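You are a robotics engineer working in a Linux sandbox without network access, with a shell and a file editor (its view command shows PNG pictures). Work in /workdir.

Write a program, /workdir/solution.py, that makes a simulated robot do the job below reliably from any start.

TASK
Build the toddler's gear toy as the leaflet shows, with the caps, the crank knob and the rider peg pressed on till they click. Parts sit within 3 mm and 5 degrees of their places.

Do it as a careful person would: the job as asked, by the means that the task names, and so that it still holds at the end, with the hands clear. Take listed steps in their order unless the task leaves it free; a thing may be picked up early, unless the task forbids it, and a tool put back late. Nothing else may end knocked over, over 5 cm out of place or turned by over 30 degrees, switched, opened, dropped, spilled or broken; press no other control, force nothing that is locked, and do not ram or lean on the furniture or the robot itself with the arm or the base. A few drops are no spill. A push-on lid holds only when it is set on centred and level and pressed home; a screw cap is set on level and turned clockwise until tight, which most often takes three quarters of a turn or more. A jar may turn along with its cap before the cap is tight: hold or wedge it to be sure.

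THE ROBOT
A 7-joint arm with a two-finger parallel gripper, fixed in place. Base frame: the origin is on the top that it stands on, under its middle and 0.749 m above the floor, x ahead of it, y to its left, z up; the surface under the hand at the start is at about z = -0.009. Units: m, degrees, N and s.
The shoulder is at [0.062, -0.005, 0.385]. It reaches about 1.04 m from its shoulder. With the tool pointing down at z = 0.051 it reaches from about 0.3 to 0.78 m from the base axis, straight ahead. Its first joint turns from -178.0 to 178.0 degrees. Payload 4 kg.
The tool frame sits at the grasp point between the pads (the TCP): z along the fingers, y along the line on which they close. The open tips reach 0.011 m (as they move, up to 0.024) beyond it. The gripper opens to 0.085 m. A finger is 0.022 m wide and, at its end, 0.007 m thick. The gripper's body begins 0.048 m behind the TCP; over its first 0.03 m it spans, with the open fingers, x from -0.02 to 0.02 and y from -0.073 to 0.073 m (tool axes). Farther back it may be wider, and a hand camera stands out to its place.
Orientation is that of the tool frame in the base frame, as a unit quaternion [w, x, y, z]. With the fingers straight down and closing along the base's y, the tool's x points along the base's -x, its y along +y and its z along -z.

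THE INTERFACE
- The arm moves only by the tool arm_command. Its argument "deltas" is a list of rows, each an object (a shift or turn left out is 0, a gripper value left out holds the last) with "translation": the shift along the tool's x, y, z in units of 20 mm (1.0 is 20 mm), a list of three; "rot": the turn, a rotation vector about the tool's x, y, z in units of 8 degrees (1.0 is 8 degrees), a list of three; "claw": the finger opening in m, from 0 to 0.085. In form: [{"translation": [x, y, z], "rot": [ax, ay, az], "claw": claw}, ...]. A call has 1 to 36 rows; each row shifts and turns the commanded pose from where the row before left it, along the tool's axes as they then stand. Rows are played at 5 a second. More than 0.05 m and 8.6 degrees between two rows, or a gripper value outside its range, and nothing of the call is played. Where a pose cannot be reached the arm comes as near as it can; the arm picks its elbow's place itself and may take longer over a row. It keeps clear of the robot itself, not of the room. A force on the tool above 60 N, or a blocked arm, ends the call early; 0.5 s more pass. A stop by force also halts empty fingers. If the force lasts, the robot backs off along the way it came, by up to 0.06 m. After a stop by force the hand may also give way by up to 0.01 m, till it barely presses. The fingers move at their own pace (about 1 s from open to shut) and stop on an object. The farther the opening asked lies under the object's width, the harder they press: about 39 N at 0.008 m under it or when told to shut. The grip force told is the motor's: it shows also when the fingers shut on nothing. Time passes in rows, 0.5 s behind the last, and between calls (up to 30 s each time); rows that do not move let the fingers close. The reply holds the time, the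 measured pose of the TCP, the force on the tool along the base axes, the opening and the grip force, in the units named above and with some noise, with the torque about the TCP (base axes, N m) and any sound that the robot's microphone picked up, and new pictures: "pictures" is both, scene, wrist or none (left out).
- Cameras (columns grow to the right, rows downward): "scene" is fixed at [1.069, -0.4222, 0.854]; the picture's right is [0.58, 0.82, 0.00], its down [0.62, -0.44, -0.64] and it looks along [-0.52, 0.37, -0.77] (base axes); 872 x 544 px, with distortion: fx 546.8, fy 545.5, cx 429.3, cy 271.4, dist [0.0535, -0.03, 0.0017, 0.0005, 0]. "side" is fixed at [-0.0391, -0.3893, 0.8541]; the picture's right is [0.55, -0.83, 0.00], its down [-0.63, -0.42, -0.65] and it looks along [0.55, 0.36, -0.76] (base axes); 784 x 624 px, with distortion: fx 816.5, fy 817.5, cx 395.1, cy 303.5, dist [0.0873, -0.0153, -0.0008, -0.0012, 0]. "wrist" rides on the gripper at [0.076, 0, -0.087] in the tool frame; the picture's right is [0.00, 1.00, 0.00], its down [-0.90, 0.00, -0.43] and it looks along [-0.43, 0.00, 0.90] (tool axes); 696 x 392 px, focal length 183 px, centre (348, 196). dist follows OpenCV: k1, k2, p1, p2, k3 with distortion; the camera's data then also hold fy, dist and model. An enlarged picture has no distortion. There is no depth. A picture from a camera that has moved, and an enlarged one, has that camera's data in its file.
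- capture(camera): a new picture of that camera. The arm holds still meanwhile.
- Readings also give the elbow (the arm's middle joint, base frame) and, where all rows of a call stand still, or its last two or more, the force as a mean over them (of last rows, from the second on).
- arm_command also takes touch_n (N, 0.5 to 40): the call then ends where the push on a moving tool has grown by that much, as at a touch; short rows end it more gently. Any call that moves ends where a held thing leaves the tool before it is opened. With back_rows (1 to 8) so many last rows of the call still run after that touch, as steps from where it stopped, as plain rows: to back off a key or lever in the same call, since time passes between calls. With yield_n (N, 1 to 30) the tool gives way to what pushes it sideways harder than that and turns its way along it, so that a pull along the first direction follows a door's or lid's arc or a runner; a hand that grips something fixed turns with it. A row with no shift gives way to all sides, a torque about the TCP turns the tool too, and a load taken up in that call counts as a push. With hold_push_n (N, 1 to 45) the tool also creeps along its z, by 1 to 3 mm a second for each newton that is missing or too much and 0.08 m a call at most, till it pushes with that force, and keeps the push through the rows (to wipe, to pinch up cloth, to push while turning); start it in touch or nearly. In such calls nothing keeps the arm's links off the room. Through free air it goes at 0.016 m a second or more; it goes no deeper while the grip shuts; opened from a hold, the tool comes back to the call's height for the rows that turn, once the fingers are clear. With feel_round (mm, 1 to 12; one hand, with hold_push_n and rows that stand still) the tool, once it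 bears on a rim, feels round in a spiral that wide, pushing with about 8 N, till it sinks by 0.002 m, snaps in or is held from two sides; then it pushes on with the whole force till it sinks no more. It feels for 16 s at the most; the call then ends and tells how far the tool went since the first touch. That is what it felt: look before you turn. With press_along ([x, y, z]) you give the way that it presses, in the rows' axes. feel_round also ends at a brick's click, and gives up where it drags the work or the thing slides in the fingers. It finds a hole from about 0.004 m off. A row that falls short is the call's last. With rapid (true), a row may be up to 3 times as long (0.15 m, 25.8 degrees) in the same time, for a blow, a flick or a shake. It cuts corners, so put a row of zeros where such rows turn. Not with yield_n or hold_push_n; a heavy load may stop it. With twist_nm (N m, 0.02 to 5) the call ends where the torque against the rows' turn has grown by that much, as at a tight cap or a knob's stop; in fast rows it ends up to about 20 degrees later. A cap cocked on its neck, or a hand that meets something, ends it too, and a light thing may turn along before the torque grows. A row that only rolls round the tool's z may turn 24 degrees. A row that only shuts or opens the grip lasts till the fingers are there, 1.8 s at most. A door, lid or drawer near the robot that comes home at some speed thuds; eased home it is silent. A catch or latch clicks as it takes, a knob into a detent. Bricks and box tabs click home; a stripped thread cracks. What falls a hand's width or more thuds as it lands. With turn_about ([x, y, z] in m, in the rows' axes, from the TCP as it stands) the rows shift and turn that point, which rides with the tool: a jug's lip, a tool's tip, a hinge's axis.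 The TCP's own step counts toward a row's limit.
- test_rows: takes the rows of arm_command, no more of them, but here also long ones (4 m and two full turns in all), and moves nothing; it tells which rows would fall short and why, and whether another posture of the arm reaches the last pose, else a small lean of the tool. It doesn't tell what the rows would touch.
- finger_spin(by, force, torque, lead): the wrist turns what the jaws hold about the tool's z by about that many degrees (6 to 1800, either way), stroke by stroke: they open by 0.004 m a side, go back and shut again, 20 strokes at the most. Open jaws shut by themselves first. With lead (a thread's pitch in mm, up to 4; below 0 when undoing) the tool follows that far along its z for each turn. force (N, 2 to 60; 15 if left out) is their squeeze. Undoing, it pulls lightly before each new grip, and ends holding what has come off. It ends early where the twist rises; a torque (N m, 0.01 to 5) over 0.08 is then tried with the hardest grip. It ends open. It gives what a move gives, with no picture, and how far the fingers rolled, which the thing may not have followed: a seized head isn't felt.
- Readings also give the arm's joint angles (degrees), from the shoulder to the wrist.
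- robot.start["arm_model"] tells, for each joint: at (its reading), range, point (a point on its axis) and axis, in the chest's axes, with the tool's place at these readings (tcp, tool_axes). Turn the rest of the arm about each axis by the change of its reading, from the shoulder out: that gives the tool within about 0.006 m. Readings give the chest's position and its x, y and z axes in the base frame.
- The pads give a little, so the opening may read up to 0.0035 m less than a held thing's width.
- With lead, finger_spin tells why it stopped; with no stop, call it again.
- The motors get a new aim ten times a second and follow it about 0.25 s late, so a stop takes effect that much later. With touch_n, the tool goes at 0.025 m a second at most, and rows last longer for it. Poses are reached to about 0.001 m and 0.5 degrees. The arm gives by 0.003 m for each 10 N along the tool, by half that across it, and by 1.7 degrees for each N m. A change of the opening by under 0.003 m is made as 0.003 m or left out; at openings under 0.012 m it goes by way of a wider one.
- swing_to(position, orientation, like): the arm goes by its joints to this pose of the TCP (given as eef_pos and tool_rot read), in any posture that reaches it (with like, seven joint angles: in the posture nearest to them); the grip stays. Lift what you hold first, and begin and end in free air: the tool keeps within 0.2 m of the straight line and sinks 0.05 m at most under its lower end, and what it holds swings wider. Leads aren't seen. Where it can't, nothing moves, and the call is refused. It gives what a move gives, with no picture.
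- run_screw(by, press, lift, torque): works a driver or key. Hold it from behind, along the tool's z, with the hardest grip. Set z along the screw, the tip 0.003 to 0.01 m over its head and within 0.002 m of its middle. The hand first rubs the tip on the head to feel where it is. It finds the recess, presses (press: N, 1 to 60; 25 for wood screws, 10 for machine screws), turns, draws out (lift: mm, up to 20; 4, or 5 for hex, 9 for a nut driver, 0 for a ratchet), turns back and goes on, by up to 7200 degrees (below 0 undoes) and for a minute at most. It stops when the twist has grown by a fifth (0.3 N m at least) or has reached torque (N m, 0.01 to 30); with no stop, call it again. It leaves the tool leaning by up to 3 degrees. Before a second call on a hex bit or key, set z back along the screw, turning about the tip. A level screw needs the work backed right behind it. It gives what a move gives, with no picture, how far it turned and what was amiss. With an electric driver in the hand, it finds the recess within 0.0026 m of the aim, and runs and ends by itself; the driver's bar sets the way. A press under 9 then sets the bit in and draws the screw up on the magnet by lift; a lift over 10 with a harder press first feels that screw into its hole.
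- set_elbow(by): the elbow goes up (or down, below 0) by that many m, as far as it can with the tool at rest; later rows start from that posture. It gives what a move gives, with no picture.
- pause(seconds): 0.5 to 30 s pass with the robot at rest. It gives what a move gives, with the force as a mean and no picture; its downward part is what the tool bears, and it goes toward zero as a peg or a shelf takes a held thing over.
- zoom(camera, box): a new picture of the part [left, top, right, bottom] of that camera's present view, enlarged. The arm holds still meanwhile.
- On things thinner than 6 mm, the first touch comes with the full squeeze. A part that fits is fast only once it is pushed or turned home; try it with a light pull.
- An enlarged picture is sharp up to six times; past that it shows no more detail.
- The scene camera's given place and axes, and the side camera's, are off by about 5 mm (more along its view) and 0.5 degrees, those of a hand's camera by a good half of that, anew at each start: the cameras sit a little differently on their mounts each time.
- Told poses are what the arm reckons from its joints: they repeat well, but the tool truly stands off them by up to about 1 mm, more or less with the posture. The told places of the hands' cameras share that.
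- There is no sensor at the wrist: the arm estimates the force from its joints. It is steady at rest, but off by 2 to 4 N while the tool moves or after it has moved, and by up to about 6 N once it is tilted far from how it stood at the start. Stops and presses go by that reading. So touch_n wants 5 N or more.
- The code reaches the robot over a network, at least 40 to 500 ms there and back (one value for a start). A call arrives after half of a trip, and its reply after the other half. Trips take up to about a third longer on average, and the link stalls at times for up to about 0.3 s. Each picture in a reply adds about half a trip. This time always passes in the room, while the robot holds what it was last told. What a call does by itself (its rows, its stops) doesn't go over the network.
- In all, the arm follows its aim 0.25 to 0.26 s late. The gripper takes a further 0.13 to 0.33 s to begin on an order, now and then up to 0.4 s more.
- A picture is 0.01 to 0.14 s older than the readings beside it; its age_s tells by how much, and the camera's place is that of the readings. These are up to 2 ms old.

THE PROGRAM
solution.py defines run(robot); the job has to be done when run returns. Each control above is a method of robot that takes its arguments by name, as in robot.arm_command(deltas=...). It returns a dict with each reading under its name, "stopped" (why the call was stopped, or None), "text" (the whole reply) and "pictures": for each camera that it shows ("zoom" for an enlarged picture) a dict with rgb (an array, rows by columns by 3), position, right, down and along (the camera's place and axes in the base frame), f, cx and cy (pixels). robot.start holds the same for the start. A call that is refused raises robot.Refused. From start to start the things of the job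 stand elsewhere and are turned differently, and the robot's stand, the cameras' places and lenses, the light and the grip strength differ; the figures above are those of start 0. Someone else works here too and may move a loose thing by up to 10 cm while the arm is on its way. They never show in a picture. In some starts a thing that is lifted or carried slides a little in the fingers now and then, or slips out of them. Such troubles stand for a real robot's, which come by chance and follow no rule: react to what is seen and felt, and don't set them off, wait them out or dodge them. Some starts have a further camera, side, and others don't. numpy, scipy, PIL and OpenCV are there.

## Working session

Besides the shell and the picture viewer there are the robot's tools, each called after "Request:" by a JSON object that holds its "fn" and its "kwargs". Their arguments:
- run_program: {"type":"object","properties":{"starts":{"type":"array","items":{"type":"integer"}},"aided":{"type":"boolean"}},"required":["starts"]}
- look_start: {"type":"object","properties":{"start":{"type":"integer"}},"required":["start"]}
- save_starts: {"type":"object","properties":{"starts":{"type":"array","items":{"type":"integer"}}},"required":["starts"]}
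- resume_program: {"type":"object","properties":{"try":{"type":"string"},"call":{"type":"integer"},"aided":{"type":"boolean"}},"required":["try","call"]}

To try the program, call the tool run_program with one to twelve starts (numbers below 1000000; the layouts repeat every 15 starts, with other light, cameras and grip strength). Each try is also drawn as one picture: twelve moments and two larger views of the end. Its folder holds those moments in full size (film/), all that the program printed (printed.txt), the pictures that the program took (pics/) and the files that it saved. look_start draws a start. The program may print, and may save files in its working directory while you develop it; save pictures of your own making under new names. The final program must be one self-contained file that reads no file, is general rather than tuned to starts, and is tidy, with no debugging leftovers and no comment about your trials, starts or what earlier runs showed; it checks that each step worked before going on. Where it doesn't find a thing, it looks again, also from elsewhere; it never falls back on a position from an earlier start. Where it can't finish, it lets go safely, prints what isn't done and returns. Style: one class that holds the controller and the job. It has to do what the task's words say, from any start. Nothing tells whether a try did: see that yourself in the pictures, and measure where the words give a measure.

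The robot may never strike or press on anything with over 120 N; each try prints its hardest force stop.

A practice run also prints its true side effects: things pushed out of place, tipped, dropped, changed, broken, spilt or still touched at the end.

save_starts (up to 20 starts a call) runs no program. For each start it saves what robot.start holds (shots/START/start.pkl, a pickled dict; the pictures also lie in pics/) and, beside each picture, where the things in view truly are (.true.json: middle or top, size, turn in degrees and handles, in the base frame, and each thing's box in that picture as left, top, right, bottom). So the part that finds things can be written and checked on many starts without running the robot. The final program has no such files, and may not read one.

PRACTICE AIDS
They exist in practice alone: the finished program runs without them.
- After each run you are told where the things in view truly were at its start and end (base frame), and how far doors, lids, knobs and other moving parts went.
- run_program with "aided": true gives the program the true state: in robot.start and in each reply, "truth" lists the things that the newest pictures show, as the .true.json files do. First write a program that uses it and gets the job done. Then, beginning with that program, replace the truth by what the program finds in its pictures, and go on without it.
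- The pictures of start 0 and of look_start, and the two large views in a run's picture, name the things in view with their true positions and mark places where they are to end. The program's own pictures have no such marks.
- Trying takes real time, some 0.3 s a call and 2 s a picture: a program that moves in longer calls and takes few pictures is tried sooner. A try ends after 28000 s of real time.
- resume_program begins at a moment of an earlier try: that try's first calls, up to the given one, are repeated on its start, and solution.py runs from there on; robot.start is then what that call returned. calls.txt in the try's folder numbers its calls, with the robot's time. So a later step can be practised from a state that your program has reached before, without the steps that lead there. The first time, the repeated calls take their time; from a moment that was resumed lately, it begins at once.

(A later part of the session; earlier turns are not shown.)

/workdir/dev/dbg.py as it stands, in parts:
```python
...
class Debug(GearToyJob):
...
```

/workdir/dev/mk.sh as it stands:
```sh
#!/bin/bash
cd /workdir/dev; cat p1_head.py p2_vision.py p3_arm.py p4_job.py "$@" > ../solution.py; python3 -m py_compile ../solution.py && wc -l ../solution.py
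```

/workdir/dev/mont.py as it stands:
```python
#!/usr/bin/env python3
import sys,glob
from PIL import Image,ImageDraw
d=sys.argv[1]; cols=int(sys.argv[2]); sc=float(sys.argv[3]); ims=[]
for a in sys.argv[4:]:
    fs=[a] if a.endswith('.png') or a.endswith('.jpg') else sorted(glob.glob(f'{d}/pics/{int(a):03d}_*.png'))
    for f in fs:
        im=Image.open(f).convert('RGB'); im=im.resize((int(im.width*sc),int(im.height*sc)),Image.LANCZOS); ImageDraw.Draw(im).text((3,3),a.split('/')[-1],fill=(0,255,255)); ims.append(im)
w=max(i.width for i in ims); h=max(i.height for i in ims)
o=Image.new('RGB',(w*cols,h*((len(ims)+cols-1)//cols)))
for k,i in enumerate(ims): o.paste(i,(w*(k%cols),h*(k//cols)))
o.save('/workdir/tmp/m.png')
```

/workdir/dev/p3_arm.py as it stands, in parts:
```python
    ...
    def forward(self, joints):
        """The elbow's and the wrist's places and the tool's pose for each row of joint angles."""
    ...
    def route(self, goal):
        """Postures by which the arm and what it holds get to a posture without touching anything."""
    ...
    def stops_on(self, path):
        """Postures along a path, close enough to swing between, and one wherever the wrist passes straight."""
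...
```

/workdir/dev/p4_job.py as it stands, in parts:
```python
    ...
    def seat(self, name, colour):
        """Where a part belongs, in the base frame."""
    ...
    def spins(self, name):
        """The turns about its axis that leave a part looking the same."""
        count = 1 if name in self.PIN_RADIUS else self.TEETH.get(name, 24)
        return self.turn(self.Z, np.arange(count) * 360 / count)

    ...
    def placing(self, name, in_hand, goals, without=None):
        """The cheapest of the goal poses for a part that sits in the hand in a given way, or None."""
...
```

```bash
cd /workdir; dev/lg 014_start3 478 530 230
```

```text
[478 869] do_step/do_step/press_home [392.1 269.5 108.9] sl 0 F [-3.27 -1.42 8.6] o 0.0 g 27.5 
[479 870] do_step/do_step/press_home [392.2 269.2 108.1] sl 0 F [-2.71 -1.71 11.3] o 0.0 g 26.8 ['heard: snap']
[480 872] do_step/do_step/press_home [390.1 268.3 111.8] sl 0 F [-2.1 -0.3 -2.] o 0.0 g 28.3 
[481 875] do_step/press_home/glide [390.7 268.6 152.] sl 0 F [-2.31 -0.89 -2.77] o 0.0 g 28.3 
[482 875] o133 press_home/check_seated knob sup 0.91 [391.17 268.31 30.58] yaw -79.9 lean 0.5 d [0.12 -0.11 -1.72] [0.06 -0.16 0.] 
[482 875] ===== rider purple
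[483 878] find/look_at/travel [620.6 195.2 111.2] sl 10 F [-3. -0.5 -1.7] o 0.0 g 28.3 [18 51 -1 86 3 33 -7] 
[484 879] find/look_at/travel [620.3 195.6 111.6] sl 10 F [-3.3 -0.48 -1.92] o 0.0 g 28.6 [19 51 -1 86 3 33 -7] 
[485 879] notice ['wrist'] 0.0s rider 676,239 0.88
[486 879] o134 find/measure rider sup 0.99 [677.55 238.43 6.32] yaw 87.5 lean 83.9 d [1.85 -0.33 0.07] [-0. -0. -2.51] 
[486 879] choose rider [677.55 238.43 6.32] yaw 87.5 lean 83.9 tool [675.46 190.61 21.21] yaw 87.5 lean 118.6 cost 3.0 direct 0.1s
[487 883] fit_part/pick/grip [620.3 195.6 111.5] sl 10 F [-3.26 -0.51 -1.88] o 38.9 g 0.1 
[488 886] fit_part/pick/travel [864.3 170.3 137.2] sl 53 F [-3.5 -0.8 -0.6] o 38.9 g 0.1 [5 65 -2 74 58 -19 -24] 
[489 890] fit_part/pick/travel [675.5 190.5 71.3] sl 61 F [-2.4 -1.2 -1.1] o 38.9 g 0.1 [-8 79 0 63 112 -71 -41] 
[490 892] fit_part/pick/travel [675.4 190.5 71.2] sl 61 F [-2.42 -1.08 -0.97] o 38.9 g 0.0 [-8 79 0 63 112 -71 -41] 
[491 892] o135 pick/still_there rider sup 0.97 [678.09 238.13 6.28] yaw 87.5 lean 83.9 d [0.54 -0.3 -0.04] [-0.01 0. 0.03] 
[491 892] o136 pick/still_there rider sup 0.63 [678.01 238.19 6.15] yaw 87.6 lean 83.9 d [-0.08 0.06 -0.14] [-0. 0. 0.05] 
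[492 896] fit_part/pick/glide [677. 190.8 21.] sl 61 F [-4.41 -1.66 0.71] o 38.9 g 0.0 
[493 896] o137 pick/still_there rider sup 0.93 [678.03 237.95 6.18] yaw 87.5 lean 83.9 d [0.01 -0.24 0.03] [0. -0. -0.04] 
[493 896] o138 pick/still_there rider sup 0.94 [678.05 238.03 6.19] yaw 87.5 lean 83.9 d [0.03 0.08 0.01] [0.01 -0. -0.] 
[494 899] fit_part/pick/grip [677.1 190.8 21.2] sl 61 F [-4.46 -1.67 0.86] o 24.5 g 37.1 
[495 901] fit_part/pick/glide [676. 190.4 70.8] sl 61 F [-3.28 -1.54 -1.63] o 24.5 g 36.5 
[496 905] put_on/hover_over/travel [648.3 261.9 126.2] sl 37 F [-2.4 -1.8 -1.4] o 24.5 g 37.5 [8 59 1 78 126 -49 26] 
[497 910] put_on/hover_over/travel [542.7 310.3 125.8] sl 23 F [-1.4 -0.4 -0.8] o 24.5 g 37.1 [22 49 0 94 140 -31 94] 
[498 911] put_on/hover_over/travel [542.8 310.5 125.8] sl 23 F [-1.49 -0.38 -0.83] o 24.5 g 36.9 [22 49 0 94 140 -32 94] 
[499 911] o139 put_on/measure_held rider sup 0.95 [543.79 320.22 76.9] yaw -97.5 lean 0.7 d [-1.27 -0.09 -0.37] [0.46 -0.5 0.31] 
[500 911] o140 put_on/measure_board board sup 0.91 [453.93 292.95 19.14] yaw 10.1 lean 0.1 d [0.1 0.01 -0.] [-0. -0. -0.08] 
[501 915] put_on/slide_on/glide [544.1 310.3 96.6] sl 22 F [-2.73 -1.3 -0.02] o 24.5 g 36.7 
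[502 916] put_on/slide_on/glide [544.4 310. 92.5] sl 22 F [-1.85 -1.06 -0.4] o 24.1 g 36.7 
[503 918] put_on/slide_on/glide [545.2 310.2 89.5] sl 22 F [-2.2 -1. 1.1] o 24.1 g 36.6 stopped in row 4: the force on the tool changed by as much a 
[504 936] fit_part/put_on/slide_on [544.7 309.9 84.4] sl 22 F [-2.6 -1.61 7.14] o 24.1 g 37.2 ['the tool went since the first touch: [-0.0002, -0.0003, -0.0046]']
[505 953] fit_part/put_on/slide_on [541.6 307.8 81.7] sl 22 F [-2.76 -0.83 6.8] o 24.1 g 36.8 ['the tool went since the first touch: [-0.0032, -0.0022, -0.0027]']
[506 954] fit_part/put_on/slide_on [541.5 307.9 81.7] sl 22 F [2.69 -6.84 8.41] o 24.1 g 37.0 
[507 956] put_on/slide_on/glide [539.4 308.5 82.1] sl 22 F [1.88 -4.7 4.52] o 24.1 g 36.9 
[508 958] put_on/release/grip [539.3 308.5 82.2] sl 22 F [-0.53 -2.29 -0.54] o 32.8 g 0.0 
[509 960] put_on/release/glide [535.8 310.8 124.5] sl 22 F [-1.28 -1.76 -1.74] o 32.8 g 0.0 
[510 960] o141 put_on/check_seated rider sup 0.92 [540.6 321.19 36.31] yaw -82.8 lean 4.6 d [0.81 3.64 3.25] [4.68 -1.15 11.89] WIDE
[510 960] !!!!! the rider doesn't sit right
[512 960] notice ['scene', 'side'] 0.0s rider 541,321 1.50
[512 960] ===== rider purple
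[513 967] find/look_at/travel [660.4 331.4 204.6] sl 40 F [-3.5 -1.8 -1.6] o 32.8 g 0.1 [29 44 2 97 74 -2 42] 
[514 971] find/look_at/travel [493.9 292.4 168.2] sl 10 F [-2.2 -0.8 -1.8] o 32.8 g 0.1 [34 39 -1 101 2 30 -6] 
[515 973] find/look_at/travel [494. 292.2 168.] sl 10 F [-2.07 -0.74 -1.79] o 32.8 g 0.1 [34 39 -1 101 2 30 -6] 
[516 973] notice ['wrist'] 0.0s rider 541,321 1.50
[517 973] o142 find/measure rider sup 0.29 [539.18 318.62 18.76] yaw -0.0 lean 0.0 d [0.53 0.32 0.01] [-0. 0. -0.02] 
[517 973] o143 find/measure rider sup 1.00 [535.68 319.61 38.21] yaw -9.1 lean 6.9 d [-2.98 1.3 19.45] [2.26 6.48 -9.2] WIDE
[517 973] choose rider [535.68 319.61 38.21] yaw -9.1 lean 6.9 tool [539.64 317.86 88.07] yaw -23.8 lean 179.4 cost 1.2 direct 0.5s
[518 976] fit_part/pick/grip [494. 292.2 168.1] sl 10 F [-2.05 -0.74 -1.77] o 39.6 g 0.1 
[519 980] fit_part/pick/travel [539.5 317.8 137.5] sl 1 F [-2.3 -1. -1.3] o 39.6 g 0.0 [34 52 1 78 0 50 -57] 
[520 982] fit_part/pick/travel [540. 317.7 138.1] sl 1 F [-2.63 -0.99 -1.58] o 39.6 g 0.1 [34 52 1 78 0 50 -57] 
[521 982] o144 pick/still_there rider sup 0.49 [536.82 319.65 38.18] yaw -9.9 lean 6.9 d [1.15 0.05 -0.03] [0.02 0. -0.76] 
[521 982] !!!!! the rider has moved
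[523 982] notice ['scene', 'side'] 0.0s rider 536,320 1.50
[523 982] ===== rider purple
[524 988] find/look_at/travel [500.6 279.9 169.1] sl 10 F [-3.4 -0.7 -2.3] o 39.6 g 0.0 [30 39 -1 100 -3 32 17] 
[525 990] find/look_at/travel [500.7 280.3 169.4] sl 10 F [-3.07 -0.46 -2.15] o 39.6 g 0.0 [30 39 -1 100 -3 31 17] 
[526 990] notice ['wrist'] 0.0s rider 536,320 1.50
[527 990] o145 find/measure rider sup 0.29 [539.56 318.59 18.76] yaw -0.0 lean 0.0 d [1.01 0. 0.] [-0. 0. -0.02] 
[527 990] o146 find/measure rider sup 1.00 [534.6 314.21 37.98] yaw 3.8 lean 9.7 d [-3.95 -4.37 19.23] [-4.65 8.5 4.14] WIDE
[527 990] choose rider [534.6 314.21 37.98] yaw 3.8 lean 9.7 tool [541.85 318.53 87.4] yaw 42.2 lean 170.3 cost 1.8 direct 0.7s
[528 993] fit_part/pick/grip [500.7 280.3 169.4] sl 10 F [-3.08 -0.44 -2.2] o 39.6 g 0.0 
[529 996] fit_part/pick/travel [542.1 318.4 137.3] sl 10 F [-0.5 -2.5 -2.5] o 39.6 g 0.1 [34 59 1 62 -1 69 9] 
[530 998] fit_part/pick/travel [542.1 318.5 137.4] sl 10 F [-0.28 -2.39 -2.27] o 39.6 g 0.0 [34 59 1 62 -1 69 9] 
```

```bash
cd /workdir/runs/014_start3; ls | grep -v '^o' | grep -v state | tr '\n' ' '; python3 ../../dev/mont.py . 2 0.9 o139.jpg o140.jpg o141.jpg o143.jpg o144.jpg o146.jpg; sed -n '500,508p' calls.txt | cut -c1-400
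```

```text
calls.txt film film.png log.txt pics printed.txt solution.py start.pkl 500 912.2 s zoom
501 914.6 s arm_command
502 916.5 s arm_command
503 918.3 s arm_command
504 935.8 s arm_command
505 952.8 s arm_command
506 954.1 s pause
507 955.6 s arm_command
508 957.9 s arm_command
```

View /workdir/tmp/m.png

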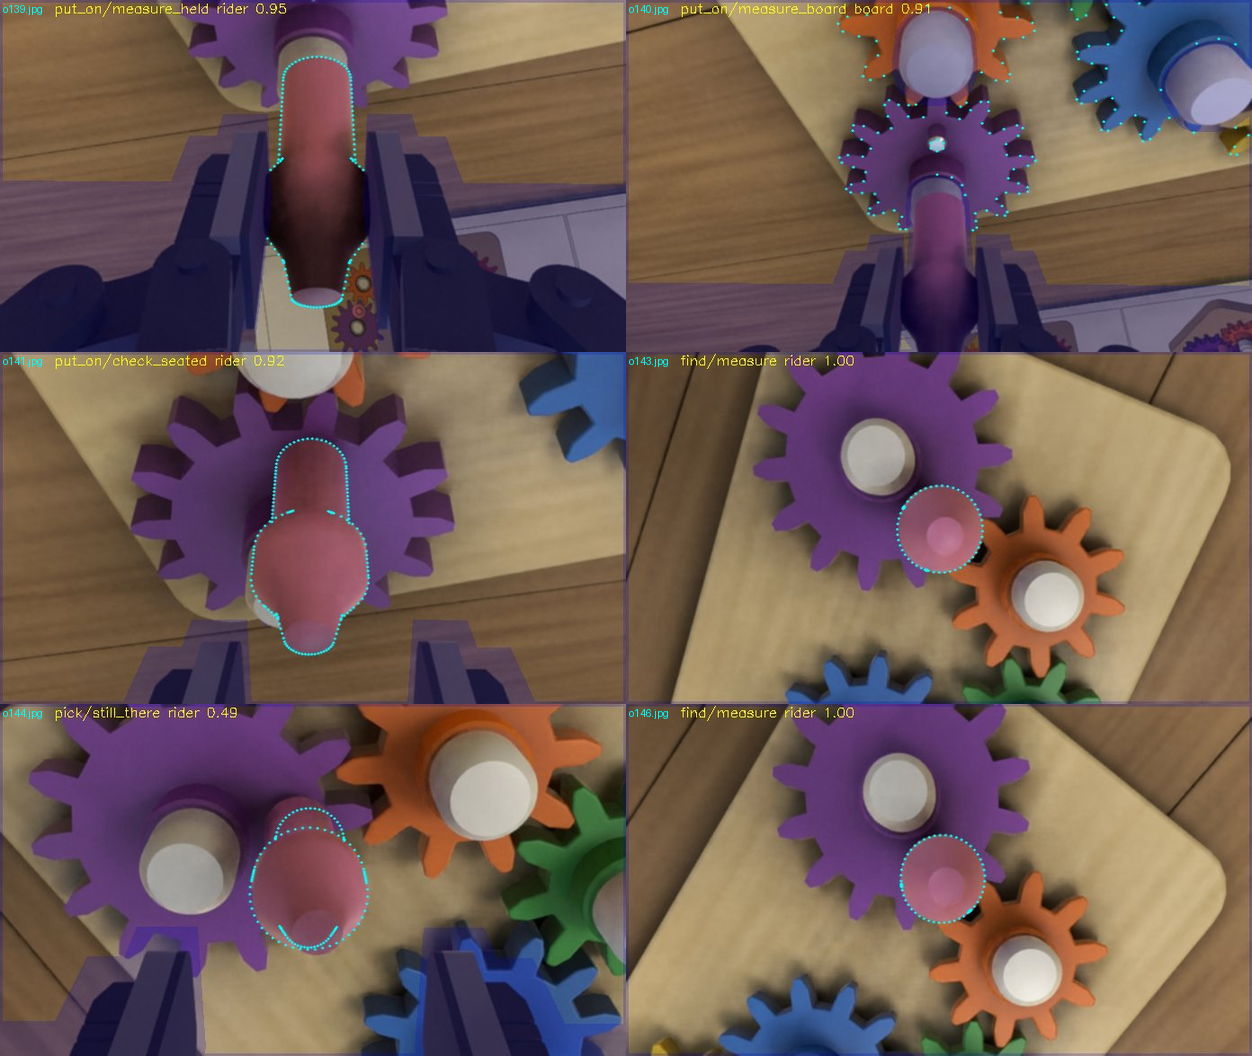

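```bash
cd /workdir/runs; for s in 0 2 3 7 8 11; do echo "== $s"; awk '/===== knob/{p=1} p' 014_start$s/log.txt | grep -E "slide_on|check_seated|measure_held|!!!!|=====" | sed -E 's/ +/ /g; s/\[ /[/g; s/ \]/]/g; s/put_on\///; s/fit_part\///; s/stopped in row/TOUCH/; s/the force on the tool changed by as much a//;s/the tool went since the first touch//' | cut -c1-150; done | head -120
```

```text
== 0
[425 644] ===== knob red
[446 684] o124 measure_held knob sup 0.87 [465.99 35.09 70.06] yaw -12.0 lean 0.5 d [0.06 -0.1 -0.26] [0.35 0.41 0.19] 
[448 686] slide_on/glide [474.5 34.7 92.7] sl 22 F [-1.3 0.63 0.51] o 24.0 g 38.8 
[449 688] slide_on/glide [475. 35.5 88.8] sl 22 F [-1.38 -1.02 0.27] o 24.0 g 38.7 
[450 690] slide_on/glide [475.6 35.5 78.5] sl 22 F [0.04 0.37 2.85] o 24.0 g 38.6 
[451 691] slide_on [475.6 35.5 78.5] sl 22 F [0.11 0.34 2.99] o 24.0 g 38.5 
[454 694] o126 check_seated knob sup 0.91 [465.82 37.24 25.59] yaw -12.6 lean 0.1 d [-0.27 0.1 -0.51] [0.05 -0.3 0.01] 
[465 710] o127 press_home/check_seated knob sup 0.93 [466.05 37.02 24.3] yaw -12.6 lean 0.4 d [0.23 -0.22 -1.29] [-0.12 -0.3 0.] 
[465 710] ===== rider purple
[479 732] !!!!! a move was refused: it found no way there; nothing moved
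[482 734] ===== rider purple
[482 734] !!!!! a move was refused: it found no way there; nothing moved
[484 734] ===== rider purple
[484 734] !!!!! a move was refused: it found no way there; nothing moved
[486 734] ===== rider purple
[486 734] !!!!! a move was refused: it found no way there; nothing moved
[488 734] ===== rider purple
[488 734] !!!!! a move was refused: it found no way there; nothing moved
[494 746] o133 set_down/measure_held rider sup 1.00 [520.75 -160.67 37.19] yaw 30.0 lean 0.3 d [-0.19 -0.52 0.05] [0.01 0.48 0.18] 
== 2
[415 638] ===== knob red
[432 667] o124 set_down/measure_held knob sup 0.93 [577.08 146.38 48.65] yaw -147.1 lean 84.8 d [-0.01 -0.47 -0.29] [0.3 -0.45 -0.22] 
[452 707] o130 set_down/measure_held knob sup 0.91 [560.52 100. 40.35] yaw 89.9 lean 0.2 d [0.72 0.26 -0.33] [0.16 -0.04 -0.01] 
[475 745] o136 measure_held knob sup 0.98 [493.36 324.22 74.19] yaw 24.7 lean 0.2 d [0.33 -0.48 -0.03] [-0.14 -0.02 -0.] 
[477 747] slide_on/glide [492.4 323.9 97.2] sl 0 F [-0.79 0.51 0.69] o 23.5 g 39.0 
[478 749] slide_on/glide [492.3 324.1 94.2] sl 0 F [-0.56 1.01 0.64] o 23.5 g 39.1 
[479 751] slide_on/glide [492.8 324.1 83.6] sl 0 F [-0.78 0.37 5.36] o 23.5 g 38.7 
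[480 752] slide_on [492.8 324.1 83.6] sl 0 F [-0.79 0.4 5.53] o 23.5 g 39.0 
[481 753] slide_on/glide [492.8 324.2 83.9] sl 0 F [-0.07 1.14 2.73] o 23.5 g 38.3 
[484 757] o138 check_seated knob sup 0.85 [493.06 324.64 29.57] yaw 24.8 lean 0.3 d [0.22 0.11 -0.33] [0.06 -0.29 -0.01] 
[497 774] o139 press_home/check_seated knob sup 0.85 [493.03 324.78 28.64] yaw 24.8 lean 0.1 d [-0.02 0.14 -0.92] [-0.12 0.16 0.] 
[497 774] ===== rider purple
[519 817] o145 set_down/measure_held rider sup 0.75 [373.56 -113.07 51.84] yaw -175.8 lean 88.1 d [-6.29 -3.68 1.99] [-4.9 -10.56 -6.47] WIDE
[539 855] !!!!! a move was refused: it found no way there; nothing moved
[541 855] ===== rider purple
[545 862] o151 measure_held rider sup 0.95 [417.65 179.75 74.65] yaw 130.3 lean 0.2 d [0.1 -0.07 0.13] [0.16 0.04 -0.04] 
[547 864] slide_on/glide [408.5 189.5 90.4] sl 45 F [0.42 2.96 -0.17] o 24.3 g 39.3 
[548 866] slide_on/glide [409.6 189.7 86.3] sl 45 F [0.42 2.5 -0.42] o 24.3 g 38.6 
[549 867] slide_on/glide [409. 189.8 82.9] sl 45 F [0.3 2.4 -1.4] o 24.3 g 38.5 TOUCH 4:  
[550 874] slide_on [407.2 191.1 76.3] sl 45 F [0.13 2.7 6.22] o 24.3 g 38.9 TOUCH 3: it sank and bears again, or is held from t [': [-0.002, 0.001, -0
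[551 875] slide_on [407.2 190.9 76.1] sl 45 F [0.35 1.62 -1.5] o 24.3 g 39.3 
[554 879] o153 check_seated rider sup 1.00 [416.81 179.21 29.62] yaw 129.2 lean 1.2 d [0.19 -0.01 -0.59] [-0.59 -0.52 0.03] 
== 3
[416 748] ===== knob red
[439 798] o124 set_down/measure_held knob sup 0.97 [120.12 479.69 42.5] yaw -29.9 lean 0.3 d [0.4 0.02 -0.36] [0.12 -0.3 0.1] 
[462 843] o130 measure_held knob sup 0.99 [390.82 267.05 76.15] yaw -79.9 lean 0.0 d [-0.1 -0.45 0.08] [0.27 -0.23 0.] 
[464 846] slide_on/glide [391.8 269.3 99.3] sl 1 F [-2.45 -1.55 -0.72] o 23.8 g 36.7 
[465 848] slide_on/glide [392.1 268.8 95.6] sl 1 F [-1.97 -1.08 -2.44] o 23.8 g 36.6 
[466 850] slide_on/glide [392.2 268.8 85.6] sl 1 F [-0.97 -1.94 0.21] o 23.8 g 36.7 
[467 852] slide_on [392.2 268.9 85.6] sl 1 F [-0.92 -1.88 0.19] o 23.8 g 36.8 
[470 856] o132 check_seated knob sup 0.94 [391.04 268.42 32.3] yaw -79.9 lean 0.4 d [-0.05 0.31 0.14] [0.16 -0.79 -0.01] 
[482 875] o133 press_home/check_seated knob sup 0.91 [391.17 268.31 30.58] yaw -79.9 lean 0.5 d [0.12 -0.11 -1.72] [0.06 -0.16 0.] 
[482 875] ===== rider purple
[499 911] o139 measure_held rider sup 0.95 [543.79 320.22 76.9] yaw -97.5 lean 0.7 d [-1.27 -0.09 -0.37] [0.46 -0.5 0.31] 
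[501 915] slide_on/glide [544.1 310.3 96.6] sl 22 F [-2.73 -1.3 -0.02] o 24.5 g 36.7 
[502 916] slide_on/glide [544.4 310. 92.5] sl 22 F [-1.85 -1.06 -0.4] o 24.1 g 36.7 
[503 918] slide_on/glide [545.2 310.2 89.5] sl 22 F [-2.2 -1. 1.1] o 24.1 g 36.6 TOUCH 4:  
[504 936] slide_on [544.7 309.9 84.4] sl 22 F [-2.6 -1.61 7.14] o 24.1 g 37.2 [': [-0.0002, -0.0003, -0.0046]']
[505 953] slide_on [541.6 307.8 81.7] sl 22 F [-2.76 -0.83 6.8] o 24.1 g 36.8 [': [-0.0032, -0.0022, -0.0027]']
[506 954] slide_on [541.5 307.9 81.7] sl 22 F [2.69 -6.84 8.41] o 24.1 g 37.0 
[507 956] slide_on/glide [539.4 308.5 82.1] sl 22 F [1.88 -4.7 4.52] o 24.1 g 36.9 
[510 960] o141 check_seated rider sup 0.92 [540.6 321.19 36.31] yaw -82.8 lean 4.6 d [0.81 3.64 3.25] [4.68 -1.15 11.89] WIDE
[510 960] !!!!! the rider doesn't sit right
[512 960] ===== rider purple
[521 982] !!!!! the rider has moved
[523 982] ===== rider purple
[531 998] !!!!! the rider has moved
[533 998] ===== rider purple
[541 1012] !!!!! the rider has moved
[543 1012] ===== rider purple
[551 1031] !!!!! the rider has moved
== 7
[430 786] ===== knob red
[445 815] !!!!! a move was refused: it found no way there; nothing moved
[447 815] ===== knob red
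[452 828] o125 measure_held knob sup 0.88 [456.9 306.8 77.83] yaw 54.7 lean 2.1 d [1.31 -0.09 -0.14] [-0.51 -1.61 -1.19] 
[454 831] slide_on/glide [454.9 324. 97.7] sl 45 F [-0.09 -1.85 -3.46] o 25.8 g 44.1 
[455 833] slide_on/glide [455. 323.3 94.1] sl 45 F [-0.24 -2.44 -2.96] o 25.8 g 44.2 
[456 835] slide_on/glide [454.9 323.9 84.1] sl 45 F [-1.54 -2.26 1.34] o 25.8 g 44.0 
[457 836] slide_on [455. 323.9 84.1] sl 45 F [-1.33 -2.21 1.29] o 25.8 g 43.2 
[458 838] slide_on/glide [455.1 324.3 84.5] sl 45 F [-0.76 -2.64 0.36] o 25.8 g 43.9 
[461 842] o127 check_seated knob sup 0.80 [455.92 305.48 34.5] yaw 55.6 lean 0.4 d [0.67 0.01 0.1] [-0.19 0.23 -0.] 
[474 864] o128 press_home/check_seated knob sup 0.88 [455.49 304.74 32.71] yaw 55.6 lean 0.3 d [-0.43 -0.74 -1.78] [-0.28 0.04 -0.01] 
[474 864] ===== rider purple
[496 908] o134 measure_held rider sup 0.93 [382.73 159.84 79.27] yaw -49.9 lean 0.1 d [0.15 0.08 -0.09] [0.06 -0.04 0.05] 
[498 911] slide_on/glide [389.1 151.3 98.4] sl 22 F [-0.43 0.04 -0.06] o 24.7 g 43.6 
[499 913] slide_on/glide [389. 151.3 94.] sl 22 F [0.19 -0.42 -0.01] o 24.7 g 43.6 
[500 914] slide_on/glide [389.6 150.6 89.7] sl 23 F [-0.3 0. 1.5] o 24.7 g 44.4 TOUCH 4:  
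[501 922] slide_on [390.3 149.6 82.4] sl 24 F [-0.62 0.15 7.67] o 24.7 g 44.1 TOUCH 3: it sank and bears again, or is held from t [': [0.0012, -0.0015
[502 924] slide_on [390.6 149.7 82.3] sl 24 F [-0.76 0.46 0.01] o 24.7 g 43.9 
[505 928] o136 check_seated rider sup 0.74 [382.89 157.98 33.91] yaw -50.2 lean 2.3 d [-0.73 0.24 0.04] [0.41 0.98 0.02] WIDE
== 8
[450 788] ===== knob red
[472 832] o132 measure_held knob sup 0.99 [220.08 -158.93 76.17] yaw -148.5 lean 1.1 d [-0.11 0.28 -0.1] [0.67 -0.22 0.19] 
[474 835] slide_on/glide [220.7 -162.7 99.1] sl 15 F [0.66 0.44 1.87] o 23.6 g 43.9 
[475 837] slide_on/glide [221.2 -161.7 95.1] sl 14 F [-0.29 -1.48 1.36] o 23.6 g 43.8 
[476 839] slide_on/glide [221.2 -163.2 85.1] sl 15 F [0.54 -0.84 7.37] o 23.6 g 43.0 
[477 840] slide_on [221.2 -163.2 85.1] sl 15 F [0.57 -0.83 7.43] o 23.6 g 43.7 
[478 842] slide_on/glide [220.8 -163.2 85.5] sl 15 F [0.04 -0.55 1.98] o 23.6 g 43.7 
[481 846] o134 check_seated knob sup 0.98 [220.76 -160.07 32.35] yaw -149.2 lean 0.1 d [-0.28 0.29 -0.49] [-0.41 0.62 -0.] 
[493 864] o135 press_home/check_seated knob sup 0.89 [220.96 -159.73 31.1] yaw -149.2 lean 0.1 d [0.21 0.34 -1.26] [-0.03 -0.09 0.] 
[493 864] ===== rider purple
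[510 899] o141 set_down/measure_held rider sup 0.97 [379.33 -459.14 43.07] yaw -150.1 lean 0.1 d [-0.66 0.77 -0.16] [-0.17 0.01 0.06] 
[531 935] o147 measure_held rider sup 0.93 [248.69 -320.68 76.98] yaw 45.1 lean 0.3 d [-0.21 -0.11 0.02] [0.02 0.06 -0.] 
[533 938] slide_on/glide [247.1 -320.5 96.8] sl 0 F [1.49 1.12 0.81] o 24.8 g 43.6 
[534 940] slide_on/glide [247.9 -320.1 92.3] sl 1 F [-0.26 -0.13 0.92] o 24.8 g 43.7 
[535 941] slide_on/glide [248.1 -320.5 89.6] sl 1 F [-0.2 -0.2 1.5] o 24.8 g 44.4 TOUCH 4:  
[536 949] slide_on [246. -320.6 81.4] sl 0 F [0.79 -0.02 6.79] o 24.5 g 43.7 TOUCH 3: it sank and bears again, or is held from t [': [-0.0022, -0.0003
[537 950] slide_on [246. -320.8 81.6] sl 0 F [-0.25 0.67 -0.26] o 24.5 g 43.3 
[540 954] o149 check_seated rider sup 0.88 [246.82 -320.81 31.63] yaw 45.2 lean 1.2 d [0.7 -0.24 0.26] [-0.87 -0.9 -0.04] 
== 11
[418 735] ===== knob red
[435 765] o124 set_down/measure_held knob sup 1.00 [559.93 -259.72 37.59] yaw 59.9 lean 0.9 d [0.05 -0.01 0.15] [0.45 -0.2 0.04] 
[456 802] o130 measure_held knob sup 0.97 [464.34 -92.28 70.8] yaw 26.5 lean 0.5 d [0.16 -0.24 0.03] [0. -0.09 0.] 
[458 805] slide_on/glide [462.7 -92.7 93.8] sl 0 F [-0.08 1.5 -1.68] o 23.6 g 41.7 
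[459 807] slide_on/glide [463.2 -92.5 90.] sl 0 F [-0.76 1.6 -1.22] o 23.6 g 41.7 
[460 809] slide_on/glide [463.2 -92.7 79.5] sl 0 F [-0.26 1.43 2.71] o 23.6 g 41.9 
[461 810] slide_on [463.2 -92.7 79.5] sl 0 F [-0.2 1.4 2.58] o 23.6 g 41.8 
[462 811] slide_on/glide [463.3 -92.8 79.7] sl 0 F [0.99 1.5 -0.3] o 23.6 g 42.0 
```

```bash
cd /workdir/runs; for s in 2 3 7 8 11; do echo "== $s"; grep -E "measure_board purple" 014_start$s/log.txt | tail -1 | cut -c1-140;  grep -E "check_seated rider" 014_start$s/log.txt | cut -c1-140; awk '/===== rider/{p=1} p' 014_start$s/log.txt | grep -E "slide_on|press_home" | sed -E 's/ +/ /g; s/\[ /[/g; s/ \]/]/g; s/put_on\///; s/fit_part\///; s/stopped in row/TOUCH/; s/the force on the tool changed by as much a//;s/the tool went since the first touch//; s/it sank and bears again, or is held from t//' | cut -c1-170 | tail -22 | grep -v travel; done
```

```text
== 2
[546 862]   o151 put_on/measure_board purple sup 0.99 [436.14 158.06  16.51] yaw 130.2 lean 0.1 d [ 1.38 -0.98  0.  ] [-0.   -0.    0.08] 
[554 879]   o153 put_on/check_seated rider sup 1.00 [416.81 179.21  29.62] yaw 129.2 lean 1.2 d [ 0.19 -0.01 -0.59] [-0.59 -0.52  0.03] 
[547 864] slide_on/glide [408.5 189.5 90.4] sl 45 F [0.42 2.96 -0.17] o 24.3 g 39.3 
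[548 866] slide_on/glide [409.6 189.7 86.3] sl 45 F [0.42 2.5 -0.42] o 24.3 g 38.6 
[549 867] slide_on/glide [409. 189.8 82.9] sl 45 F [0.3 2.4 -1.4] o 24.3 g 38.5 TOUCH 4:  
[550 874] slide_on [407.2 191.1 76.3] sl 45 F [0.13 2.7 6.22] o 24.3 g 38.9 TOUCH 3:  [': [-0.002, 0.001, -0.0047]', 'heard: snap']
[551 875] slide_on [407.2 190.9 76.1] sl 45 F [0.35 1.62 -1.5] o 24.3 g 39.3 
== 3
[500 911]   o139 put_on/measure_board purple sup 0.98 [548.71 346.31  19.39] yaw -97.7 lean 0.1 d [ 0.1  -0.49 -0.  ] [-0.01 -0.01  0.01] 
[510 960]   o141 put_on/check_seated rider sup 0.92 [540.6  321.19  36.31] yaw -82.8 lean 4.6 d [0.81 3.64 3.25] [ 4.68 -1.15 11.89] WIDE
[501 915] slide_on/glide [544.1 310.3 96.6] sl 22 F [-2.73 -1.3 -0.02] o 24.5 g 36.7 
[502 916] slide_on/glide [544.4 310. 92.5] sl 22 F [-1.85 -1.06 -0.4] o 24.1 g 36.7 
[503 918] slide_on/glide [545.2 310.2 89.5] sl 22 F [-2.2 -1. 1.1] o 24.1 g 36.6 TOUCH 4:  
[504 936] slide_on [544.7 309.9 84.4] sl 22 F [-2.6 -1.61 7.14] o 24.1 g 37.2 [': [-0.0002, -0.0003, -0.0046]']
[505 953] slide_on [541.6 307.8 81.7] sl 22 F [-2.76 -0.83 6.8] o 24.1 g 36.8 [': [-0.0032, -0.0022, -0.0027]']
[506 954] slide_on [541.5 307.9 81.7] sl 22 F [2.69 -6.84 8.41] o 24.1 g 37.0 
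[507 956] slide_on/glide [539.4 308.5 82.1] sl 22 F [1.88 -4.7 4.52] o 24.1 g 36.9 
== 7
[497 908]   o134 put_on/measure_board purple sup 0.98 [399.86 137.79  21.44] yaw 129.9 lean 0.2 d [-0.42 -1.18 -0.  ] [-0.   -0.   -0.04] 
[505 928]   o136 put_on/check_seated rider sup 0.74 [382.89 157.98  33.91] yaw -50.2 lean 2.3 d [-0.73  0.24  0.04] [0.41 0.98 0.02] WIDE
[498 911] slide_on/glide [389.1 151.3 98.4] sl 22 F [-0.43 0.04 -0.06] o 24.7 g 43.6 
[499 913] slide_on/glide [389. 151.3 94.] sl 22 F [0.19 -0.42 -0.01] o 24.7 g 43.6 
[500 914] slide_on/glide [389.6 150.6 89.7] sl 23 F [-0.3 0. 1.5] o 24.7 g 44.4 TOUCH 4:  
[501 922] slide_on [390.3 149.6 82.4] sl 24 F [-0.62 0.15 7.67] o 24.7 g 44.1 TOUCH 3:  [': [0.0012, -0.0015, -0.0051]', 'heard: snap']
[502 924] slide_on [390.6 149.7 82.3] sl 24 F [-0.76 0.46 0.01] o 24.7 g 43.9 
== 8
[532 935]   o147 put_on/measure_board purple sup 0.98 [ 274.1  -326.97   18.69] yaw 165.2 lean 0.0 d [-0.32  0.34  0.01] [0.   0.   0.05] 
[540 954]   o149 put_on/check_seated rider sup 0.88 [ 246.82 -320.81   31.63] yaw 45.2 lean 1.2 d [ 0.7  -0.24  0.26] [-0.87 -0.9  -0.04] 
[533 938] slide_on/glide [247.1 -320.5 96.8] sl 0 F [1.49 1.12 0.81] o 24.8 g 43.6 
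[534 940] slide_on/glide [247.9 -320.1 92.3] sl 1 F [-0.26 -0.13 0.92] o 24.8 g 43.7 
[535 941] slide_on/glide [248.1 -320.5 89.6] sl 1 F [-0.2 -0.2 1.5] o 24.8 g 44.4 TOUCH 4:  
[536 949] slide_on [246. -320.6 81.4] sl 0 F [0.79 -0.02 6.79] o 24.5 g 43.7 TOUCH 3:  [': [-0.0022, -0.0003, -0.0051]', 'heard: snap']
[537 950] slide_on [246. -320.8 81.6] sl 0 F [-0.25 0.67 -0.26] o 24.5 g 43.3 
== 11
[527 927]   o145 put_on/measure_board purple sup 0.99 [ 308.33 -174.05   13.32] yaw 88.1 lean 0.0 d [ 0.4  -0.6   0.01] [0.   0.   0.17] 
[535 947]   o147 put_on/check_seated rider sup 0.76 [ 309.96 -148.47   26.8 ] yaw -92.2 lean 2.3 d [-0.32  1.06  0.1 ] [1.33 0.07 0.01] WIDE
[528 930] slide_on/glide [308.1 -156.9 90.4] sl 23 F [0.96 2.15 0.34] o 24.3 g 41.8 
[529 932] slide_on/glide [309.2 -157.3 86.5] sl 22 F [0.14 1.79 0.52] o 24.3 g 41.9 
[530 933] slide_on/glide [308.7 -158. 80.4] sl 23 F [-0.8 0.8 1.] o 24.3 g 41.7 TOUCH 5:  
[531 942] slide_on [309.8 -160.6 75.8] sl 23 F [0.18 1.66 7.42] o 23.9 g 42.3 TOUCH 3:  [': [0.0008, -0.0029, -0.0044]', 'heard: snap']
[532 943] slide_on [309.8 -160.6 75.8] sl 23 F [1.41 0.63 0.46] o 23.9 g 41.9 
```

```bash
cd /workdir/dev; ls ../runs/014_start0/state48*; cat > x2.py <<'E'


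def run(robot):
    s = Debug(robot, '/workdir/runs/014_start0/state482.pkl')
    goals = s.seat('rider', 'purple') @ s.spins('rider')
    p = s.placing('rider', s.held.pose, goals)
    path = s.route(p.joints)
    print('path', np.array(path).round())
    stops = np.array(list(s.stops_on(path))); print('stops', stops.round())
    home, tool = s.joints.copy(), s.tool.copy()
    def swing(like, pose=None):
        pose = s.forward(like[None])[2][0] if pose is None else pose
        try:
            r = robot.swing_to(position=(pose[:3, 3] / 1000).tolist(), like=like.tolist(), orientation=np.roll(Rotation.from_matrix(pose[:3, :3]).as_quat(), 1).tolist())
            print('ok ', like.round(), '->', np.round(r['joint angles']), pose[:3,3].round()); return True
        except robot.Refused as e:
            print('REF', like.round(), pose[:3,3].round(), e); return False
    a = stops[0]
    for share in (1, 0.97, 0.93, 0.88, 0.8, 0.6, 0.4):
        if swing(home + share * (a - home)):
            if share < 1: swing(a)
            break
    for b in stops[1:]: swing(b)
E
./mk.sh dbg.py x2.py
```

```text
../runs/014_start0/state482.pkl
../runs/014_start0/state484.pkl
../runs/014_start0/state486.pkl
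../runs/014_start0/state488.pkl
1505 ../solution.py
```

Request:
{"fn": "resume_program", "kwargs": {"try": "014_start0", "call": 482}}

```text
start 0: the program ran to its end; ended at 745 s after 8 calls; force stops 0; side effects: gear rider is still touched; picture: runs/015_start0/film.png
truly, at the start (base frame, m): gear board middle [0.533, 0.035, 0.019], turned -13.0 degrees; toy gear middle [0.298, 0.085, 0.003], turned -109.0 degrees; toy gear middle [0.27, -0.074, 0.003], turned 121.0 degrees; toy gear middle [0.342, 0.244, 0.003], turned 17.0 degrees; toy gear middle [0.77, -0.096, 0.003], turned 5.0 degrees; toy gear middle [0.936, -0.027, 0.003], turned 66.0 degrees; toy gear middle [0.778, 0.016, 0.003], turned -15.0 degrees; peg cap middle [0.493, -0.137, 0.0], turned 161.0 degrees; peg cap middle [0.589, 0.154, 0.0], turned 35.0 degrees; peg cap middle [0.402, -0.087, 0.0], turned 126.0 degrees; peg cap middle [0.459, 0.193, 0.0], turned 51.0 degrees; peg cap middle [0.546, -0.183, 0.0], turned -156.0 degrees; peg cap middle [0.781, 0.149, 0.0], turned -46.0 degrees; crank knob middle [0.176, 0.271, 0.002], turned 122.0 degrees; rider peg middle [0.835, -0.222, 0.003], turned -42.0 degrees
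truly, at the end (base frame, m): gear board middle [0.533, 0.035, 0.019], turned -13.0 degrees; toy gear middle [0.436, 0.044, 0.025], turned -12.0 degrees; toy gear middle [0.493, 0.09, 0.025], turned 120.0 degrees; toy gear middle [0.53, 0.042, 0.025], turned -33.0 degrees; toy gear middle [0.547, -0.021, 0.025], turned -49.0 degrees; toy gear middle [0.604, -0.016, 0.025], turned 71.0 degrees; toy gear middle [0.642, 0.047, 0.025], turned -117.0 degrees; peg cap middle [0.546, -0.021, 0.047], turned 179.0 degrees; peg cap middle [0.436, 0.044, 0.047], turned 23.0 degrees; peg cap middle [0.493, 0.09, 0.047], turned 143.0 degrees; peg cap middle [0.53, 0.041, 0.047], turned 25.0 degrees; peg cap middle [0.604, -0.016, 0.047], turned -139.0 degrees; peg cap middle [0.642, 0.047, 0.047], turned -59.0 degrees; crank knob middle [0.466, 0.038, 0.052], turned -12.0 degrees; rider peg middle [0.63, 0.024, 0.101], turned -120.0 degrees; leaflet middle [0.613, 0.377, 0.124], turned -10.0 degrees
path [[ -3.  71.   0.  78. -59. -40.  30.]
 [-10.  50.   0.  91. -37.  38. -76.]]
stops [[ -7.  59.   0.  85. -47.   3. -29.]
 [-10.  50.   0.  91. -37.  38. -76.]]
REF [ -7.  59.   0.  85. -47.   3. -29.] [768. -77.  83.] it found no way there; nothing moved
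REF [ -7.  60.   0.  85. -47.   2. -27.] [772. -81.  82.] it found no way there; nothing moved
REF [ -7.  60.   0.  85. -48.  -0. -25.] [777. -86.  82.] it found no way there; nothing moved
REF [ -7.  61.   0.  85. -48.  -2. -22.] [783. -93.  82.] it found no way there; nothing moved
ok  [ -6.  62.   0.  84. -49.  -6. -17.] -> [ -7.  62.  -0.  84. -50.  -6. -16.] [ 791. -104.   82.]
ok  [ -7.  59.   0.  85. -47.   3. -29.] -> [ -7.  59.   0.  85. -44.   3. -32.] [768. -77.  83.]
ok  [-10.  50.   0.  91. -37.  38. -76.] -> [-10.  50.   1.  92. -38.  38. -76.] [625.  14. 121.]
```

```bash
cd /workdir/runs; for s in 0 2 3 7 8 11; do echo "== $s"; grep -B1 "heard" 014_start$s/log.txt | grep -v '^--' | sed -E 's/ +/ /g; s/\[ /[/g; s/ \]/]/g' | awk '{if (NR%2) {a=$6" "$12} else {printf "%s %s>%s %s %s; ", substr($1,2), a, $6, $12, $NF}}' | tr -d "]['" ; echo; done; awk '/===== cap/{p=1} /===== knob/{p=0} p' 014_start3/log.txt | grep -E "slide_on|check_seated" | sed -E 's/ +/ /g; s/\[ /[/g; s/ \]/]/g; s/put_on\///; s/fit_part\///; s/stopped in row/TOUCH/; s/the force on the tool changed by as much a//;s/the tool went since the first touch//' | cut -c1-130 | head -20
```

```text
== 0
216 80.6 19.33>79.8 21.79 snap; 257 80.6 20.12>79.7 22.81 snap; 300 80.4 25.3>79.6 28.32 snap; 340 80.6 23.87>79.6 25.68 snap; 380 80.7 18.23>79.5 19.49 snap; 422 80.5 22.36>79.5 24.4 snap; 462 102.7 6.05>101.6 8.36 snap; 
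== 2
219 84.8 20.5>83.9 21.99 snap; 259 84.6 24.1>83.8 25.52 snap; 300 84.7 25.46>83.8 27.32 snap; 337 85. 14.64>84. 17.15 snap; 373 84.7 16.62>84.1 18.89 snap; 412 84.7 16.06>84.2 17.41 snap; 494 106.7 12.05>105.7 14.07 snap; 550 82.9 -1.4>76.3 6.22 snap; 
== 3
217 87. 22.54>86.2 25.11 snap; 256 87.4 19.89>86.1 21.97 snap; 297 87.1 24.96>86.1 26.57 snap; 337 86.9 20.19>86.1 22.26 snap; 376 87.3 15.52>86.3 16.92 snap; 413 87.2 11.88>86.2 14.33 snap; 479 108.9 8.6>108.1 11.3 snap; 
== 7
226 88.3 16.49>87.3 17.93 snap; 267 88.4 25.39>87.4 28.32 snap; 305 88.5 14.23>87.6 16.04 snap; 347 88.4 23.45>87.4 25.62 snap; 387 88.6 16.01>87.5 18.96 snap; 427 88.5 21.25>87.6 23.52 snap; 471 110.3 7.26>109. 10.38 snap; 501 89.7 1.5>82.4 7.67 snap; 
== 8
241 87.7 20.37>86.5 24.04 snap; 285 86.5 19.53>85.8 22.6 snap; 328 85.9 18.29>84.7 20.72 snap; 366 86.4 12.93>85.6 14.61 snap; 407 85.8 13.04>85. 15.88 snap; 447 85.6 22.15>84.7 24.92 snap; 490 109.2 10.82>108.1 15.17 snap; 536 89.6 1.5>81.4 6.79 snap; 
== 11
221 81.2 21.85>80.4 23.86 snap; 261 81.3 21.24>80.3 23.81 snap; 299 81.5 11.01>80.2 14.3 snap; 336 81.5 15.43>80.4 18.89 snap; 376 81.8 21.53>81. 22.96 snap; 415 81.3 19.65>80.5 23.79 snap; 475 103. 11.97>102.2 15.17 snap; 531 80.4 1.>75.8 7.42 snap; 
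[198 388] slide_on/glide [361.2 264.3 87.7] sl 0 F [-1.92 -1.21 -0.38] o 22.7 g 37.1 
[199 389] slide_on/glide [361.1 262.8 82.9] sl 0 F [-0.7 -0.1 -0.21] o 22.7 g 36.8 
[200 391] slide_on/glide [361.1 263.8 72.4] sl 0 F [-1.16 -2.79 2.18] o 22.7 g 37.0 TOUCH 6:  
[201 393] slide_on [361.1 263.8 72.4] sl 0 F [-1.11 -2.46 0.81] o 22.7 g 36.8 
[204 397] o062 check_seated cap sup 0.94 [361.47 263.83 46.64] yaw -19.7 lean 0.2 d [0.41 0.35 0.27] [0.22 -0.03 -0.] 
[220 423] o063 press_home/check_seated cap sup 0.98 [361.08 263.54 45.58] yaw -19.7 lean 0.2 d [-0.39 -0.29 -1.06] [0.04 0.04 0.01
[237 452] slide_on/glide [394.9 328.6 88.4] sl 0 F [-1.93 -0.86 -0.76] o 22.7 g 37.0 
[238 453] slide_on/glide [395.8 327.9 83.4] sl 0 F [-2.54 -0.84 -0.45] o 22.7 g 36.3 
[239 455] slide_on/glide [395.5 328.7 73.4] sl 0 F [-1.71 -1.29 1.24] o 22.7 g 36.1 
[240 457] slide_on [395.3 328.6 73.4] sl 0 F [-1.55 -1.17 1.47] o 22.7 g 36.7 
[243 461] o073 check_seated cap sup 0.93 [395.16 328.27 46.32] yaw 39.8 lean 0.3 d [-0.21 0.17 0.01] [0.13 0.13 0.] 
[259 487] o074 press_home/check_seated cap sup 0.99 [395.41 327.99 45.48] yaw 39.8 lean 0.2 d [0.24 -0.27 -0.84] [-0.03 -0. 0.] 
[277 517] slide_on/glide [448.3 297.3 87.2] sl 0 F [-1.25 -2.04 -0.68] o 22.7 g 36.6 
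[278 519] slide_on/glide [447.7 297.4 83.] sl 0 F [-1.41 -1.94 -0.41] o 22.7 g 36.7 
[279 521] slide_on/glide [448.3 297.8 72.6] sl 0 F [-2.53 -1.79 4.06] o 22.7 g 37.0 TOUCH 6:  
[280 522] slide_on [448.3 297.8 72.6] sl 0 F [-1.61 -1.03 0.6] o 22.7 g 36.9 
[283 526] o084 check_seated cap sup 0.91 [448.47 297.67 46.43] yaw -19.9 lean 0.2 d [0.27 0.36 0.08] [0.29 -0.21 -0.01] 
[300 554] o085 press_home/check_seated cap sup 0.98 [448.14 297.37 45.5] yaw -19.9 lean 0.2 d [-0.33 -0.29 -0.92] [0.02 -0.04 0.] 
[318 585] slide_on/glide [486.4 247.2 88.5] sl 0 F [-2.21 -0.44 -0.42] o 22.7 g 36.6 
[319 587] slide_on/glide [487.6 247.4 84.4] sl 0 F [-2.99 -0.22 -0.27] o 22.7 g 37.0 
```

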